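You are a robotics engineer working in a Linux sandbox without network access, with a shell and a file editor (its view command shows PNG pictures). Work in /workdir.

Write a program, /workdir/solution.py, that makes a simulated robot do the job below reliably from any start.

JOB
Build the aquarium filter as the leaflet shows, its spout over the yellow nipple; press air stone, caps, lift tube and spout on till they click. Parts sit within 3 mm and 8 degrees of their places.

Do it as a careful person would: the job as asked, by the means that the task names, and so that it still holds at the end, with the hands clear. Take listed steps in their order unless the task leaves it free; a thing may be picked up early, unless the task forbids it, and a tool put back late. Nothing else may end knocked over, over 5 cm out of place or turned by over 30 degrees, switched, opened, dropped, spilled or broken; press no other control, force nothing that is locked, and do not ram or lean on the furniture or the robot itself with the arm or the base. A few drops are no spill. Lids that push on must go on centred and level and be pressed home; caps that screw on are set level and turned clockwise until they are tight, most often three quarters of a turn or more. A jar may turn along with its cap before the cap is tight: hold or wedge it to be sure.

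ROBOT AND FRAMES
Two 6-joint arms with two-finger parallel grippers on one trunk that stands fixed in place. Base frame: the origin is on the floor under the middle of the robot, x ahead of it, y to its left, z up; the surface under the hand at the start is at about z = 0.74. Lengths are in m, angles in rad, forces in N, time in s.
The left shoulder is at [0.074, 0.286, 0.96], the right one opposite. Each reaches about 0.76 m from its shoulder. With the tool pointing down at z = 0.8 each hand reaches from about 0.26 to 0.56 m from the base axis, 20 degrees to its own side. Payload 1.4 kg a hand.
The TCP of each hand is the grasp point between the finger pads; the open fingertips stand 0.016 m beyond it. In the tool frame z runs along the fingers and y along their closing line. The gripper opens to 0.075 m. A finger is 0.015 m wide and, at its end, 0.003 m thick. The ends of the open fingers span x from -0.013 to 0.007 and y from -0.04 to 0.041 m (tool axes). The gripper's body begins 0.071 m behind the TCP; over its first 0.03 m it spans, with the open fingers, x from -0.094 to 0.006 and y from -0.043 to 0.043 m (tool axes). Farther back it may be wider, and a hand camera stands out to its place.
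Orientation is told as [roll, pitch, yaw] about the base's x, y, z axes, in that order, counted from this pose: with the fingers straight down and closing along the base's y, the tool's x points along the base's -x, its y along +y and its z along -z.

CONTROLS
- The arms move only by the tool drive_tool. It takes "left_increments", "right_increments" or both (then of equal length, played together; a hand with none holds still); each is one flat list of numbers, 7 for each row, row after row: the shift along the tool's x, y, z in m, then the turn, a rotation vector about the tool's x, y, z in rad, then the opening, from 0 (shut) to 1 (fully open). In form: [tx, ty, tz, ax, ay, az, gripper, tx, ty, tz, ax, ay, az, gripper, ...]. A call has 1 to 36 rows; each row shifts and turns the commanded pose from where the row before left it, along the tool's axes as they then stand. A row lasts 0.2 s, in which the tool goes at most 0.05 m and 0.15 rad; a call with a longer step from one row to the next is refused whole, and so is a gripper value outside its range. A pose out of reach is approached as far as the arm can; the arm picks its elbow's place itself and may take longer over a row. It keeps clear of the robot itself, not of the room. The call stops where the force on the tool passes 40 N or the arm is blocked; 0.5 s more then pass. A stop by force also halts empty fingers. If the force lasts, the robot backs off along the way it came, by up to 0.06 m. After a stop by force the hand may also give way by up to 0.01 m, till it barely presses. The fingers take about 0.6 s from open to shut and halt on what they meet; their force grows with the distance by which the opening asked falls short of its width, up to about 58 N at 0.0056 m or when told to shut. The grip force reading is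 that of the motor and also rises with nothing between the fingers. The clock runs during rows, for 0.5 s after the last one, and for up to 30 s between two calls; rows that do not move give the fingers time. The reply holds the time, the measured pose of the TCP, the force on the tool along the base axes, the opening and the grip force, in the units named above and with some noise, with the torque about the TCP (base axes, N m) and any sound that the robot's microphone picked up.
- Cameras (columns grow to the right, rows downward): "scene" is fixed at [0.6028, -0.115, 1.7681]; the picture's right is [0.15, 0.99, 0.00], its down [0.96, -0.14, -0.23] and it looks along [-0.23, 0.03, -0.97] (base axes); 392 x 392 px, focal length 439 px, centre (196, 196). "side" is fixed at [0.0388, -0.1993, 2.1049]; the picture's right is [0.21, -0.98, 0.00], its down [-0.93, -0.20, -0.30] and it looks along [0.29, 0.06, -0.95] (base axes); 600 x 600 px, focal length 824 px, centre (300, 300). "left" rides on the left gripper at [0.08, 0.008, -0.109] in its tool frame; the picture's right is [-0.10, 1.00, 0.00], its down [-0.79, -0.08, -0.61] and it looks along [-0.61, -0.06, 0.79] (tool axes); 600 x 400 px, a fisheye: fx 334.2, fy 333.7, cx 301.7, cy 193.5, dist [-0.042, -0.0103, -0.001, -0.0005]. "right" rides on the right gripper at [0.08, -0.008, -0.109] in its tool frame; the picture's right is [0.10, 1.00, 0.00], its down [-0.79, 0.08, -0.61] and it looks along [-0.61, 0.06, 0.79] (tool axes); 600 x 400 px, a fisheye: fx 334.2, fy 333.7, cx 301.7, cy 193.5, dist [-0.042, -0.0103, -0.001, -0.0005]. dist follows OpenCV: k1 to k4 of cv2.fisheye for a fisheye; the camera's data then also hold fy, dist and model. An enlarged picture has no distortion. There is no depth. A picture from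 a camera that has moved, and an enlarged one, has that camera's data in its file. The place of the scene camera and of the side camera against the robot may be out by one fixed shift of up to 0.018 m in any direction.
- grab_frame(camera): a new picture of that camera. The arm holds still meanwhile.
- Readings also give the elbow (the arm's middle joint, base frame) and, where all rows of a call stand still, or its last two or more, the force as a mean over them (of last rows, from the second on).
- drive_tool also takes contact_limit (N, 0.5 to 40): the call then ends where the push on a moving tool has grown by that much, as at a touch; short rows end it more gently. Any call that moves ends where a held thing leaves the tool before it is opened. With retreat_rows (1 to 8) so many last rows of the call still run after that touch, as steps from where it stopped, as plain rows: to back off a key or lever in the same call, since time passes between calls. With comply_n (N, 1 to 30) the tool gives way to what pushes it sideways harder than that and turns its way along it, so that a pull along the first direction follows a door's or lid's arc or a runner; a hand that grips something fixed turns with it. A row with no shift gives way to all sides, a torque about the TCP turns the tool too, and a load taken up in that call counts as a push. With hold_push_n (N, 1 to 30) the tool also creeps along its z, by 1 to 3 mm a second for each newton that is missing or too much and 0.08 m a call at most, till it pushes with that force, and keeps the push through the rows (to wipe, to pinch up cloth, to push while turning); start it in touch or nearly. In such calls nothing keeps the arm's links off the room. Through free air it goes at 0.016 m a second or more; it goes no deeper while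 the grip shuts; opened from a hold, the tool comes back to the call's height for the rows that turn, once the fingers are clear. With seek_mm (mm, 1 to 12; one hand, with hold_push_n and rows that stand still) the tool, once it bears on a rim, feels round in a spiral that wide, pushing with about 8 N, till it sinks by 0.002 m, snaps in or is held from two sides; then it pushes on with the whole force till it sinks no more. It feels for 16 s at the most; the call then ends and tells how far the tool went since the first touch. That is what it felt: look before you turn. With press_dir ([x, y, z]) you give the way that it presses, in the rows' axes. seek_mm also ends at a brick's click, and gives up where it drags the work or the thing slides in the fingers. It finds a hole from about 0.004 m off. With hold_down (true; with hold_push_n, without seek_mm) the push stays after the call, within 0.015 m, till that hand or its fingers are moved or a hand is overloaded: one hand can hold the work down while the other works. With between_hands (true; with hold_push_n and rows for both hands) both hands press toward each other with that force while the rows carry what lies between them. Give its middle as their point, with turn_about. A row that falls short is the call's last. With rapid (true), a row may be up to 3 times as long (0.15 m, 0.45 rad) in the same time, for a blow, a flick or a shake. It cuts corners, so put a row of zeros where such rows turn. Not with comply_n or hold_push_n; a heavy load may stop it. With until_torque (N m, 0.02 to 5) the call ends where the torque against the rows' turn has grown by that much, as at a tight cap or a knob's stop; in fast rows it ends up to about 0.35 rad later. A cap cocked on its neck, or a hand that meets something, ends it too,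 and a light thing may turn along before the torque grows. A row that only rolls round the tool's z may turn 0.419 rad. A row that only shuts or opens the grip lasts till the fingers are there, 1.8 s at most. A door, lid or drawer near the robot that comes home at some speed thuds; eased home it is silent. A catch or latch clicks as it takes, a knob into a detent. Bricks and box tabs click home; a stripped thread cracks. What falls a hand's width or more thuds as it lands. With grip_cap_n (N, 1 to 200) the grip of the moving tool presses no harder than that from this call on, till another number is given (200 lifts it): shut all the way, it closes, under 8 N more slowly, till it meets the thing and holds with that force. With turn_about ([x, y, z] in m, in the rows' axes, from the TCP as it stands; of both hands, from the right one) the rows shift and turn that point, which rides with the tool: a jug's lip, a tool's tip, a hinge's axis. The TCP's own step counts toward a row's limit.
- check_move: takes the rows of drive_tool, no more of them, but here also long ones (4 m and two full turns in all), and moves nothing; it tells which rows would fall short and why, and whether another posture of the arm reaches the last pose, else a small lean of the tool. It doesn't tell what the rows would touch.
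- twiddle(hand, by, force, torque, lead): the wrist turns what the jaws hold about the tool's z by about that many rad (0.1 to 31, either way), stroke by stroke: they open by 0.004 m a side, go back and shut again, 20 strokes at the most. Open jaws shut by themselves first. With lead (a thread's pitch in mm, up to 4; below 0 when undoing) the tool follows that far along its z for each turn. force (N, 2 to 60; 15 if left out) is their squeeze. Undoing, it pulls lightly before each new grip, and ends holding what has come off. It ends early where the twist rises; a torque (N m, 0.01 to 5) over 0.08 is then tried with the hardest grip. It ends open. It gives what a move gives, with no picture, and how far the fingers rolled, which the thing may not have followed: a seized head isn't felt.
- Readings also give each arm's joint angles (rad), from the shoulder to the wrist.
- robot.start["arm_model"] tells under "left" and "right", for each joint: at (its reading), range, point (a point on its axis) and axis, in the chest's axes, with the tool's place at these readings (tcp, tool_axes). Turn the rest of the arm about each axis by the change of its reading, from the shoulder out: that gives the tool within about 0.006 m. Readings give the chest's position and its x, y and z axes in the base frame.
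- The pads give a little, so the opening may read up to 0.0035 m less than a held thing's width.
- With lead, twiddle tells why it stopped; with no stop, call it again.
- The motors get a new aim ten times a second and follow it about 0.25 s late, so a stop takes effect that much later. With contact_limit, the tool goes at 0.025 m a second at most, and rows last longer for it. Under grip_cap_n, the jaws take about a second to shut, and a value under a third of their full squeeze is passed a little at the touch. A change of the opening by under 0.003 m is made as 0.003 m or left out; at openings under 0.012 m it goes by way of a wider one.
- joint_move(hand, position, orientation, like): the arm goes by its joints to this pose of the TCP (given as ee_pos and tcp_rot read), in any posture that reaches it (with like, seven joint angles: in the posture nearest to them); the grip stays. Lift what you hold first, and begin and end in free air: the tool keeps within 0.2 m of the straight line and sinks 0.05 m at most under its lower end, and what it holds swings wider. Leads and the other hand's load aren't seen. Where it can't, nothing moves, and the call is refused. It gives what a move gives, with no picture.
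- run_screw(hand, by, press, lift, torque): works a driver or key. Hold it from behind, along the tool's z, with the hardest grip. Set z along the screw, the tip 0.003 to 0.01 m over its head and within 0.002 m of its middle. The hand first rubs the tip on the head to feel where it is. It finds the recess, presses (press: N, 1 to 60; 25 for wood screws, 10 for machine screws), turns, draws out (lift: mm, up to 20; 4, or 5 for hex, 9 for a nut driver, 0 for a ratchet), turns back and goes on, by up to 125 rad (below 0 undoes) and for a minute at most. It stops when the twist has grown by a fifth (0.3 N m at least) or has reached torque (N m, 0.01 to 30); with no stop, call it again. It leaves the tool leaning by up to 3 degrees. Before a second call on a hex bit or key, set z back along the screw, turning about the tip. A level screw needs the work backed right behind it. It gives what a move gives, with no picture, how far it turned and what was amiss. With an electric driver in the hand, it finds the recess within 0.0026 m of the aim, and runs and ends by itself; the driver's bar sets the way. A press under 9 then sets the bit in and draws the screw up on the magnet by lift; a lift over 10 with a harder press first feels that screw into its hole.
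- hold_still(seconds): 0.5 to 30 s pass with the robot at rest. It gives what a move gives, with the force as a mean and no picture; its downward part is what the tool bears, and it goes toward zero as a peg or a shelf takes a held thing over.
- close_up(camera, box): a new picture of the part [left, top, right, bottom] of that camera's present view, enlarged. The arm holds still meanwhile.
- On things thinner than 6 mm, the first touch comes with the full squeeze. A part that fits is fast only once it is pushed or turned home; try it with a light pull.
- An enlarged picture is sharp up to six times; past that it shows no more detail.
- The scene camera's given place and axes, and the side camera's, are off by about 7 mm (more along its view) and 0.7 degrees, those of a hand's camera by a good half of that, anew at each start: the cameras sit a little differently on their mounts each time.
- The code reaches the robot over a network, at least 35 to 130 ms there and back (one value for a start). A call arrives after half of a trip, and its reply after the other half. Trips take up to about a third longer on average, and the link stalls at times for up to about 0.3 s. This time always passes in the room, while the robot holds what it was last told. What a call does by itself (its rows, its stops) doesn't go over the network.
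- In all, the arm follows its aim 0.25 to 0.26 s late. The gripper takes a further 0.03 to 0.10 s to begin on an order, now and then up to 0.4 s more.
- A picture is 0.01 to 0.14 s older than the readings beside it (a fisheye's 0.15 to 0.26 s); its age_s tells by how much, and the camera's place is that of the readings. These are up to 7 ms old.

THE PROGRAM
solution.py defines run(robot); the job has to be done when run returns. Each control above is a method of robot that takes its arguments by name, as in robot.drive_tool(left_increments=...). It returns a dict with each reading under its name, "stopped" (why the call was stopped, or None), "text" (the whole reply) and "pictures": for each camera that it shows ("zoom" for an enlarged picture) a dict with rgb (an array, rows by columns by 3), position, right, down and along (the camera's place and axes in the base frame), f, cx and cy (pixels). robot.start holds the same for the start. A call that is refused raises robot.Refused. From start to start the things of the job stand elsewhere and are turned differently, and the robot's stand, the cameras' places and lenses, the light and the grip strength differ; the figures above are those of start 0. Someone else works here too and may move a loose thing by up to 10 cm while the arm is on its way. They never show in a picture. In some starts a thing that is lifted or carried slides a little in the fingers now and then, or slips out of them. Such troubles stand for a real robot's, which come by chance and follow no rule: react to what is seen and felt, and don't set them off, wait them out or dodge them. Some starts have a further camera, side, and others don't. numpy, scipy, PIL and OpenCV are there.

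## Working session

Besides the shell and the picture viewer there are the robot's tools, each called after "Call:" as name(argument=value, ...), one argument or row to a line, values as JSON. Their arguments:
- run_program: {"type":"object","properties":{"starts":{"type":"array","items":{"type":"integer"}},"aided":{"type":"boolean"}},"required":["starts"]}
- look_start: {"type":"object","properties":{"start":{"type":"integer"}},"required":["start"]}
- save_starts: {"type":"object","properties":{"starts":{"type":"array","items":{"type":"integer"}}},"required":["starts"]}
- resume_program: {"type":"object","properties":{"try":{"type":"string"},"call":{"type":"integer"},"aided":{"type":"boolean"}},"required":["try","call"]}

Start 0 reads:
time: 0.0
left_ee_pos: [0.2699, 0.0471, 0.9718]
left_tcp_rot: [0.0, -0.009, -0.003]
left_contact_force: [-0.6, 0.8, 0.0]
left_ft_torque: [0.01, -0.01, 0.03]
left_gripper_width: 0.0749
left_finger_force: 0.0
left_joint angles: [0.787, 0.326, 0.0, 1.475, 1.335, 1.578, 0.784]
left_elbow: [0.1341, 0.2259, 1.21]
right_ee_pos: [0.2747, -0.2782, 0.9705]
right_tcp_rot: [0.007, 0.018, 0.002]
right_contact_force: [0.0, 0.1, 0.2]
right_ft_torque: [0.02, 0.02, 0.02]
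right_gripper_width: 0.0749
right_finger_force: 0.2
right_joint angles: [0.08, -0.031, 0.0, 1.897, 1.292, 1.564, 0.079]
right_elbow: [0.072, -0.2989, 1.224]
chest position: [-0.0, -0.0001, 0.9601]
chest axes: [[1.0, 0.0, 0.0], [0.0, 1.0, 0.0], [0.0, 0.0, 1.0]]
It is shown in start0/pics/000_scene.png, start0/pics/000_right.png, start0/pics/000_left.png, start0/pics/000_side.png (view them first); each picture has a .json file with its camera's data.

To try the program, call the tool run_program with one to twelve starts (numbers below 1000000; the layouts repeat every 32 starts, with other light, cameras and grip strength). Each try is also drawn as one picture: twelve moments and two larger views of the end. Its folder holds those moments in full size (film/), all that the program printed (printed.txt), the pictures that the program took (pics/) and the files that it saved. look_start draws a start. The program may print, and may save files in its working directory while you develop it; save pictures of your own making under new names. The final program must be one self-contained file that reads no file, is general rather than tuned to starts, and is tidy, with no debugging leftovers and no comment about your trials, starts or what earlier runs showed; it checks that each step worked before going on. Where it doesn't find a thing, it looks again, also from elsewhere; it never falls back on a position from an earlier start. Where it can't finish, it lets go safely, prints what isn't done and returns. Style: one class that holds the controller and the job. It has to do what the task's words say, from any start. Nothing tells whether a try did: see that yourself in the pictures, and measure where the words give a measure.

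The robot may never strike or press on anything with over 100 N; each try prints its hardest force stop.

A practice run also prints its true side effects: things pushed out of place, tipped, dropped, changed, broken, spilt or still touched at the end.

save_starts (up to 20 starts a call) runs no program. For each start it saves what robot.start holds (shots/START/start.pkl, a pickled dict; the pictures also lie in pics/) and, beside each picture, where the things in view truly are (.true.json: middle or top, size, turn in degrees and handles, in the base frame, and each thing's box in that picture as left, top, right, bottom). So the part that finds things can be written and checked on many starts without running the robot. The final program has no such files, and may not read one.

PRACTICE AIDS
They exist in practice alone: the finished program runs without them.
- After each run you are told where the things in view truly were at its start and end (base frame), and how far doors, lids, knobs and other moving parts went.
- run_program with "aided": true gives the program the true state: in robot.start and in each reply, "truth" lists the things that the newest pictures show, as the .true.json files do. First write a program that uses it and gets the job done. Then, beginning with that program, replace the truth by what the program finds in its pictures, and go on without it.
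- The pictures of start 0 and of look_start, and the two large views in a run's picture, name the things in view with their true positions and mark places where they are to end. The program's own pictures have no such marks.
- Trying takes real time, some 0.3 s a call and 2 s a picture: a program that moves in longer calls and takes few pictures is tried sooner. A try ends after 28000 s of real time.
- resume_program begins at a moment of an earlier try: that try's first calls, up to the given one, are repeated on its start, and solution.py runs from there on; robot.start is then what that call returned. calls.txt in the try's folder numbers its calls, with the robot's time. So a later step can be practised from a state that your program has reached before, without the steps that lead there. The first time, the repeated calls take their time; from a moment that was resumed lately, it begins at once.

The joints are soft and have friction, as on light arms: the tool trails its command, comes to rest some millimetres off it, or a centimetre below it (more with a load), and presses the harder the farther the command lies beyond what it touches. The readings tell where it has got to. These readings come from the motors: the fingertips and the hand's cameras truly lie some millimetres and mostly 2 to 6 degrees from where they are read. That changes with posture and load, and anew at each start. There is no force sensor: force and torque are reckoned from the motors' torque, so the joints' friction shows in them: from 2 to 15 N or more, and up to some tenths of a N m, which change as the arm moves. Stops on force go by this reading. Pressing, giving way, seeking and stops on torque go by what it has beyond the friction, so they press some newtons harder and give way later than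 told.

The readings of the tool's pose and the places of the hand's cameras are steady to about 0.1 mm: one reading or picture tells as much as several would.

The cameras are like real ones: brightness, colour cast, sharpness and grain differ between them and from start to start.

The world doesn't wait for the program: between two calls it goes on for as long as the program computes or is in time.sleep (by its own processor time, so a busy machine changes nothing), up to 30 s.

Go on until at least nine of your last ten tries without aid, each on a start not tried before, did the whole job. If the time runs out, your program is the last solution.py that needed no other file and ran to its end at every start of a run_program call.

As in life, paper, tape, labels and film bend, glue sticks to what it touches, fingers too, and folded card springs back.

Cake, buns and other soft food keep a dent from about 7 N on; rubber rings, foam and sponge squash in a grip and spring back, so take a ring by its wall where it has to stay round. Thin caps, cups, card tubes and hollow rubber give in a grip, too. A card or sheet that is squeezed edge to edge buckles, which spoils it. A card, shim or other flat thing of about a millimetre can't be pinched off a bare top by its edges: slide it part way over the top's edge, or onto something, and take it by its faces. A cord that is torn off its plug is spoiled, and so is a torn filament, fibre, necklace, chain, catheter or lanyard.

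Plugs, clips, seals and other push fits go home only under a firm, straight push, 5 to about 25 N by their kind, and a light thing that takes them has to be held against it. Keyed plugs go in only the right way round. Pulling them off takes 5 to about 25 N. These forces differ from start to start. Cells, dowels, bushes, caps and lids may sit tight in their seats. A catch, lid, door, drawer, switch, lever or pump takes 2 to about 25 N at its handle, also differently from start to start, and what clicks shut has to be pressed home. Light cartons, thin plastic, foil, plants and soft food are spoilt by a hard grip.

```bash
cd /workdir; ls -laR . | head -50; cat start0/pics/*.json; nproc; python3 -V
```

```text
.:
total 16
drwxr-xr-x  4 agent agent 4096 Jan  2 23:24 .
drwxr-xr-x 22 root  root  4096 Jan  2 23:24 ..
drwxr-xr-x  2 agent agent 4096 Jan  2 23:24 pics
drwxr-xr-x  3 agent agent 4096 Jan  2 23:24 start0

./pics:
total 8
drwxr-xr-x 2 agent agent 4096 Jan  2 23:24 .
drwxr-xr-x 4 agent agent 4096 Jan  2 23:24 ..

./start0:
total 12
drwxr-xr-x 3 agent agent 4096 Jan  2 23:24 .
drwxr-xr-x 4 agent agent 4096 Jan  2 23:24 ..
drwxr-xr-x 2 agent agent 4096 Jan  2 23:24 pics

./start0/pics:
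total 1432
drwxr-xr-x 2 agent agent   4096 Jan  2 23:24 .
drwxr-xr-x 3 agent agent   4096 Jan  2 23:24 ..
-rw-r--r-- 1 agent agent    274 Jan  1  1970 000_left.json
-rw-r--r-- 1 agent agent 337746 Jan  1  1970 000_left.png
-rw-r--r-- 1 agent agent    276 Jan  1  1970 000_right.json
-rw-r--r-- 1 agent agent 355623 Jan  1  1970 000_right.png
-rw-r--r-- 1 agent agent    196 Jan  1  1970 000_scene.json
-rw-r--r-- 1 agent agent 256130 Jan  1  1970 000_scene.png
-rw-r--r-- 1 agent agent    198 Jan  1  1970 000_side.json
-rw-r--r-- 1 agent agent 486809 Jan  1  1970 000_side.png
{"position": [0.1876, 0.0561, 1.0803], "right": [0.1028, 0.9947, 0.0031], "down": [0.7803, -0.0825, 0.62], "along": [0.6169, -0.0612, -0.7846], "f": 334.2, "cx": 301.7, "cy": 193.5, "fy": 333.7, "dist": [-0.042, -0.0103, -0.001, -0.0005], "model": "fisheye", "age_s": 0.184}{"position": [0.1968, -0.2869, 1.0801], "right": [-0.0968, 0.9953, 0.0093], "down": [0.7962, 0.0718, 0.6008], "along": [0.5972, 0.0656, -0.7994], "f": 334.2, "cx": 301.7, "cy": 193.5, "fy": 333.7, "dist": [-0.042, -0.0103, -0.001, -0.0005], "model": "fisheye", "age_s": 0.231}{"position": [0.6028, -0.115, 1.7681], "right": [0.1484, 0.9889, 0.0], "down": [0.9615, -0.1443, -0.234], "along": [-0.2314, 0.0347, -0.9722], "f": 439.3, "cx": 196.0, "cy": 196.0, "age_s": 0.095}{"position": [0.0388, -0.1993, 2.1049], "right": [0.2095, -0.9778, 0.0], "down": [-0.9326, -0.1998, -0.3006], "along": [0.2939, 0.063, -0.9538], "f": 824.2, "cx": 300.0, "cy": 300.0, "age_s": 0.124}2
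Python 3.13.15
```

View /workdir/start0/pics/000_scene.png

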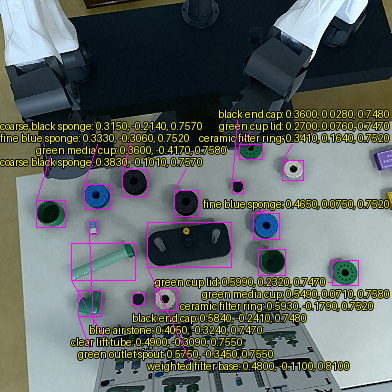

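View /workdir/start0/pics/000_right.png

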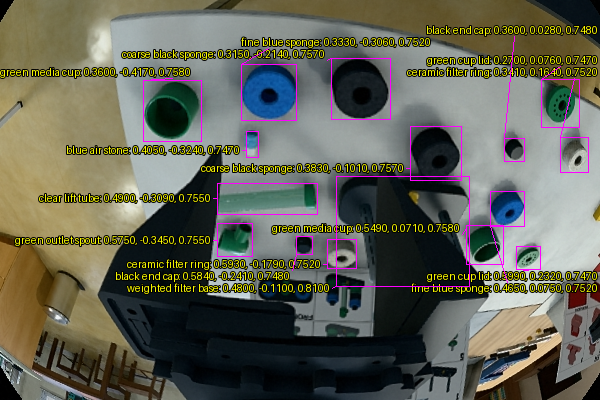

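View /workdir/start0/pics/000_left.png

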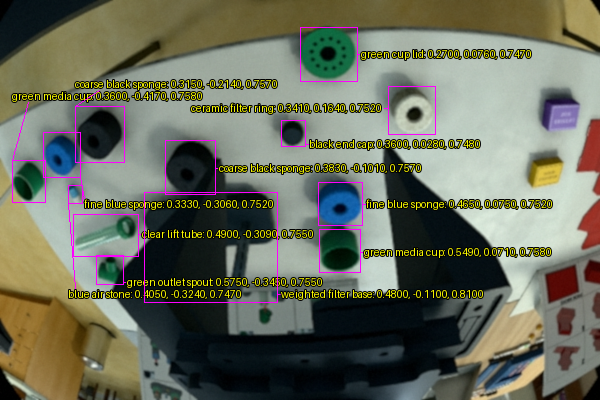

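View /workdir/start0/pics/000_side.png

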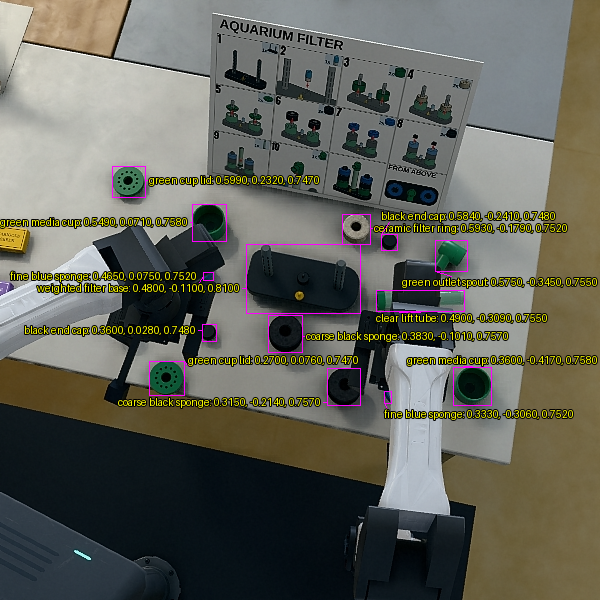

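Call:
save_starts(
  starts=[0,1,2,3,4,5,6,7,8,9,10,11,12,13,14,15],
)

```text
shots/0: start.pkl, pics/000_scene.true.json, pics/000_right.true.json, pics/000_left.true.json, pics/000_side.true.json
shots/1: start.pkl, pics/000_scene.true.json, pics/000_right.true.json, pics/000_left.true.json, pics/000_side.true.json
shots/2: start.pkl, pics/000_scene.true.json, pics/000_right.true.json, pics/000_left.true.json, pics/000_side.true.json
shots/3: start.pkl, pics/000_scene.true.json, pics/000_right.true.json, pics/000_left.true.json, pics/000_side.true.json
shots/4: start.pkl, pics/000_scene.true.json, pics/000_right.true.json, pics/000_left.true.json, pics/000_side.true.json
shots/5: start.pkl, pics/000_scene.true.json, pics/000_right.true.json, pics/000_left.true.json, pics/000_side.true.json
shots/6: start.pkl, pics/000_scene.true.json, pics/000_right.true.json, pics/000_left.true.json, pics/000_side.true.json
shots/7: start.pkl, pics/000_scene.true.json, pics/000_right.true.json, pics/000_left.true.json, pics/000_side.true.json
shots/8: start.pkl, pics/000_scene.true.json, pics/000_right.true.json, pics/000_left.true.json, pics/000_side.true.json
shots/9: start.pkl, pics/000_scene.true.json, pics/000_right.true.json, pics/000_left.true.json, pics/000_side.true.json
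shots/10: start.pkl, pics/000_scene.true.json, pics/000_right.true.json, pics/000_left.true.json, pics/000_side.true.json
shots/11: start.pkl, pics/000_scene.true.json, pics/000_right.true.json, pics/000_left.true.json, pics/000_side.true.json
shots/12: start.pkl, pics/000_scene.true.json, pics/000_right.true.json, pics/000_left.true.json, pics/000_side.true.json
shots/13: start.pkl, pics/000_scene.true.json, pics/000_right.true.json, pics/000_left.true.json, pics/000_side.true.json
shots/14: start.pkl, pics/000_scene.true.json, pics/000_right.true.json, pics/000_left.true.json, pics/000_side.true.json
shots/15: start.pkl, pics/000_scene.true.json, pics/000_right.true.json, pics/000_left.true.json, pics/000_side.true.json
```

```bash
cd /workdir; ls -R shots/0; cat shots/0/pics/*scene.true.json; python3 -c "
import pickle
d=pickle.load(open('shots/0/start.pkl','rb'))
for k,v in d.items():
    if k!='pictures': print(k,v)
print({k:list(v) for k,v in d['pictures'].items()})
"; pip list 2>/dev/null; free -g
```

```text
shots/0:
pics
start.pkl

shots/0/pics:
000_left.json
000_left.png
000_left.true.json
000_right.json
000_right.png
000_right.true.json
000_scene.json
000_scene.png
000_scene.true.json
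000_side.json
000_side.png
000_side.true.json
{"time_s": 0.0, "things": [{"name": "green media cup", "centre": [0.549, 0.071, 0.758], "size": [0.056, 0.056, 0.036], "yaw": -92.0, "tilt": 0, "foot_top_z": [0.74, 0.776], "box": [258, 249, 285, 275]}, {"name": "ceramic filter ring", "centre": [0.341, 0.164, 0.752], "size": [0.046, 0.046, 0.025], "yaw": 55.0, "tilt": 0, "foot_top_z": [0.74, 0.765], "box": [282, 160, 303, 180]}, {"name": "green cup lid", "centre": [0.599, 0.232, 0.747], "size": [0.056, 0.056, 0.014], "yaw": -97.0, "tilt": 0, "foot_top_z": [0.74, 0.754], "box": [332, 260, 358, 285]}, {"name": "coarse black sponge", "centre": [0.383, -0.101, 0.757], "size": [0.056, 0.056, 0.035], "yaw": -92.0, "tilt": 0, "foot_top_z": [0.74, 0.775], "box": [174, 190, 198, 216]}, {"name": "fine blue sponge", "centre": [0.465, 0.075, 0.752], "size": [0.056, 0.056, 0.025], "yaw": -55.0, "tilt": 0, "foot_top_z": [0.74, 0.765], "box": [253, 213, 279, 239]}, {"name": "green media cup", "centre": [0.36, -0.417, 0.758], "size": [0.056, 0.056, 0.036], "yaw": -64.0, "tilt": 0, "foot_top_z": [0.74, 0.776], "box": [36, 200, 65, 227]}, {"name": "ceramic filter ring", "centre": [0.593, -0.179, 0.752], "size": [0.046, 0.046, 0.025], "yaw": -88.0, "tilt": 0, "foot_top_z": [0.74, 0.765], "box": [155, 288, 176, 310]}, {"name": "green cup lid", "centre": [0.27, 0.076, 0.747], "size": [0.056, 0.056, 0.014], "yaw": -74.0, "tilt": 0, "foot_top_z": [0.74, 0.754], "box": [239, 144, 262, 159]}, {"name": "coarse black sponge", "centre": [0.315, -0.214, 0.757], "size": [0.056, 0.056, 0.035], "yaw": 158.0, "tilt": 0, "foot_top_z": [0.74, 0.775], "box": [122, 169, 147, 196]}, {"name": "fine blue sponge", "centre": [0.333, -0.306, 0.752], "size": [0.056, 0.056, 0.025], "yaw": -83.0, "tilt": 0, "foot_top_z":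 [0.74, 0.765], "box": [84, 184, 110, 209]}, {"name": "black end cap", "centre": [0.36, 0.028, 0.748], "size": [0.027, 0.027, 0.017], "yaw": -26.0, "tilt": 0, "foot_top_z": [0.74, 0.757], "box": [232, 181, 243, 193]}, {"name": "black end cap", "centre": [0.584, -0.241, 0.748], "size": [0.027, 0.027, 0.017], "yaw": -56.0, "tilt": 0, "foot_top_z": [0.74, 0.757], "box": [132, 293, 144, 305]}, {"name": "blue air stone", "centre": [0.405, -0.324, 0.747], "size": [0.014, 0.014, 0.029], "yaw": 0.0, "tilt": 90, "foot_top_z": [0.74, 0.754], "box": [89, 221, 97, 234]}, {"name": "clear lift tube", "centre": [0.49, -0.309, 0.755], "size": [0.034, 0.034, 0.145], "yaw": -75.0, "tilt": 92, "foot_top_z": [0.736, 0.774], "box": [71, 243, 135, 280]}, {"name": "green outlet spout", "centre": [0.575, -0.345, 0.755], "size": [0.033, 0.052, 0.042], "yaw": 158.0, "tilt": 90, "foot_top_z": [0.734, 0.775], "box": [78, 290, 101, 316]}, {"name": "weighted filter base", "centre": [0.48, -0.11, 0.81], "size": [0.19, 0.08, 0.14], "yaw": -90.0, "tilt": 0, "foot_top_z": [0.74, 0.879], "box": [147, 222, 231, 267]}]}stopped None
text time: 0.0
left_ee_pos: [0.2699, 0.0471, 0.9718]
left_tcp_rot: [0.0, -0.009, -0.003]
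left_contact_force: [-0.6, 0.8, 0.0]
left_ft_torque: [0.01, -0.01, 0.03]
left_gripper_width: 0.0749
left_finger_force: 0.0
left_joint angles: [0.787, 0.326, 0.0, 1.475, 1.335, 1.578, 0.784]
left_elbow: [0.1341, 0.2259, 1.21]
right_ee_pos: [0.2747, -0.2782, 0.9705]
right_tcp_rot: [0.007, 0.018, 0.002]
right_contact_force: [0.0, 0.1, 0.2]
right_ft_torque: [0.02, 0.02, 0.02]
right_gripper_width: 0.0749
right_finger_force: 0.2
right_joint angles: [0.08, -0.031, 0.0, 1.897, 1.292, 1.564, 0.079]
right_elbow: [0.072, -0.2989, 1.224]
chest position: [-0.0, -0.0001, 0.9601]
chest axes: [[1.0, 0.0, 0.0], [0.0, 1.0, 0.0], [0.0, 0.0, 1.0]]
time 0.0
left_ee_pos [0.2699, 0.0471, 0.9718]
left_tcp_rot [0.0, -0.009, -0.003]
left_contact_force [-0.6, 0.8, 0.0]
left_ft_torque [0.01, -0.01, 0.03]
left_gripper_width 0.0749
left_finger_force 0.0
left_joint angles [0.787, 0.326, 0.0, 1.475, 1.335, 1.578, 0.784]
left_elbow [0.1341, 0.2259, 1.21]
right_ee_pos [0.2747, -0.2782, 0.9705]
right_tcp_rot [0.007, 0.018, 0.002]
right_contact_force [0.0, 0.1, 0.2]
right_ft_torque [0.02, 0.02, 0.02]
right_gripper_width 0.0749
right_finger_force 0.2
right_joint angles [0.08, -0.031, 0.0, 1.897, 1.292, 1.564, 0.079]
right_elbow [0.072, -0.2989, 1.224]
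chest position [-0.0, -0.0001, 0.9601]
chest axes [[1.0, 0.0, 0.0], [0.0, 1.0, 0.0], [0.0, 0.0, 1.0]]
arm_model {'left': {'at': [0.78679, 0.3269, 0.0, 1.47428, 1.335, 1.57725, 0.7833], 'range': [[-2.58309, 3.01942], [-1.53589, 2.05949], [0.0, 0.0], [0.03491, 3.05433], [-1.53589, 1.53589], [0.03491, 3.10669], [-2.05949, 2.05949]], 'point': [[0.06, 0.3, -0.0409], [0.0741, 0.2858, 0.0], [0.0741, 0.2858, 0.0], [0.1339, 0.2258, 0.25], [0.312, 0.0472, 0.2525], [0.3402, 0.0189, 0.1787], [0.3126, 0.0469, 0.1432]], 'axis': [[0.0, 0.0, -1.0], [0.7081, 0.7061, 0.0], [0.0, 0.0, 0.0], [0.7081, 0.7061, 0.0], [0.7081, 0.7061, 0.0], [0.7061, -0.7081, 0.0055], [-0.0085, -0.0007, 1.0]], 'slides': [False, False, False, False, False, False, False], 'tcp': [0.2698, 0.0472, 0.0118], 'tool_axes': [[-1.0, 0.0035, -0.0085], [0.0035, 1.0, 0.0007], [0.0085, 0.0007, -1.0]]}, 'right': {'at': [0.08029, -0.03107, 0.0, 1.89735, 1.29154, 1.56312, 0.07889], 'range': [[-2.58309, 3.01942], [-1.53589, 2.05949], [0.0, 0.0], [0.03491, 3.05433], [-1.53589, 1.53589], [0.03491, 3.10669], [-2.05949, 2.05949]], 'point': [[0.06, -0.3, -0.0409], [0.0799, -0.2984, 0.0], [0.0799, -0.2984, 0.0], [0.0718, -0.299, 0.2639], [0.3228, -0.2788, 0.2499], [0.361, -0.2758, 0.1753], [0.321, -0.2787, 0.1406]], 'axis': [[0.0, 0.0, 1.0], [-0.0801, 0.9968, 0.0], [0.0, 0.0, 0.0], [-0.0801, 0.9968, 0.0], [-0.0801, 0.9968, 0.0], [-0.9967, -0.0801, 0.0163], [-0.0168, 0.0064, -0.9998]], 'slides': [False, False, False, False, False, False, False], 'tcp': [0.2748, -0.278, 0.0104], 'tool_axes': [[-0.9999, -0.0013, 0.0168], [-0.0012, 1.0, 0.0064], [-0.0168, 0.0064, -0.9998]]}}
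{'scene': ['position', 'right', 'down', 'along', 'f', 'cx', 'cy', 'age_s', 'rgb'], 'right': ['position', 'right', 'down', 'along', 'f', 'cx', 'cy', 'fy', 'dist', 'model', 'age_s', 'rgb'], 'left': ['position', 'right', 'down', 'along', 'f', 'cx', 'cy', 'fy', 'dist', 'model', 'age_s', 'rgb'], 'side': ['position', 'right', 'down', 'along', 'f', 'cx', 'cy', 'age_s', 'rgb']}
               total        used        free      shared  buff/cache   available
Mem:               3           0           3           0           0           3
Swap:              0           0           0
```

Call:
save_starts(
  starts=[16,17,18,19,20,21,22,23,24,25,26,27,28,29,30,31],
)

```text
shots/16: start.pkl, pics/000_scene.true.json, pics/000_right.true.json, pics/000_left.true.json, pics/000_side.true.json
shots/17: start.pkl, pics/000_scene.true.json, pics/000_right.true.json, pics/000_left.true.json, pics/000_side.true.json
shots/18: start.pkl, pics/000_scene.true.json, pics/000_right.true.json, pics/000_left.true.json, pics/000_side.true.json
shots/19: start.pkl, pics/000_scene.true.json, pics/000_right.true.json, pics/000_left.true.json, pics/000_side.true.json
shots/20: start.pkl, pics/000_scene.true.json, pics/000_right.true.json, pics/000_left.true.json, pics/000_side.true.json
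shots/21: start.pkl, pics/000_scene.true.json, pics/000_right.true.json, pics/000_left.true.json, pics/000_side.true.json
shots/22: start.pkl, pics/000_scene.true.json, pics/000_right.true.json, pics/000_left.true.json, pics/000_side.true.json
shots/23: start.pkl, pics/000_scene.true.json, pics/000_right.true.json, pics/000_left.true.json, pics/000_side.true.json
shots/24: start.pkl, pics/000_scene.true.json, pics/000_right.true.json, pics/000_left.true.json, pics/000_side.true.json
shots/25: start.pkl, pics/000_scene.true.json, pics/000_right.true.json, pics/000_left.true.json, pics/000_side.true.json
shots/26: start.pkl, pics/000_scene.true.json, pics/000_right.true.json, pics/000_left.true.json, pics/000_side.true.json
shots/27: start.pkl, pics/000_scene.true.json, pics/000_right.true.json, pics/000_left.true.json, pics/000_side.true.json
shots/28: start.pkl, pics/000_scene.true.json, pics/000_right.true.json, pics/000_left.true.json, pics/000_side.true.json
shots/29: start.pkl, pics/000_scene.true.json, pics/000_right.true.json, pics/000_left.true.json, pics/000_side.true.json
shots/30: start.pkl, pics/000_scene.true.json, pics/000_right.true.json, pics/000_left.true.json, pics/000_side.true.json
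shots/31: start.pkl, pics/000_scene.true.json, pics/000_right.true.json, pics/000_left.true.json, pics/000_side.true.json
```

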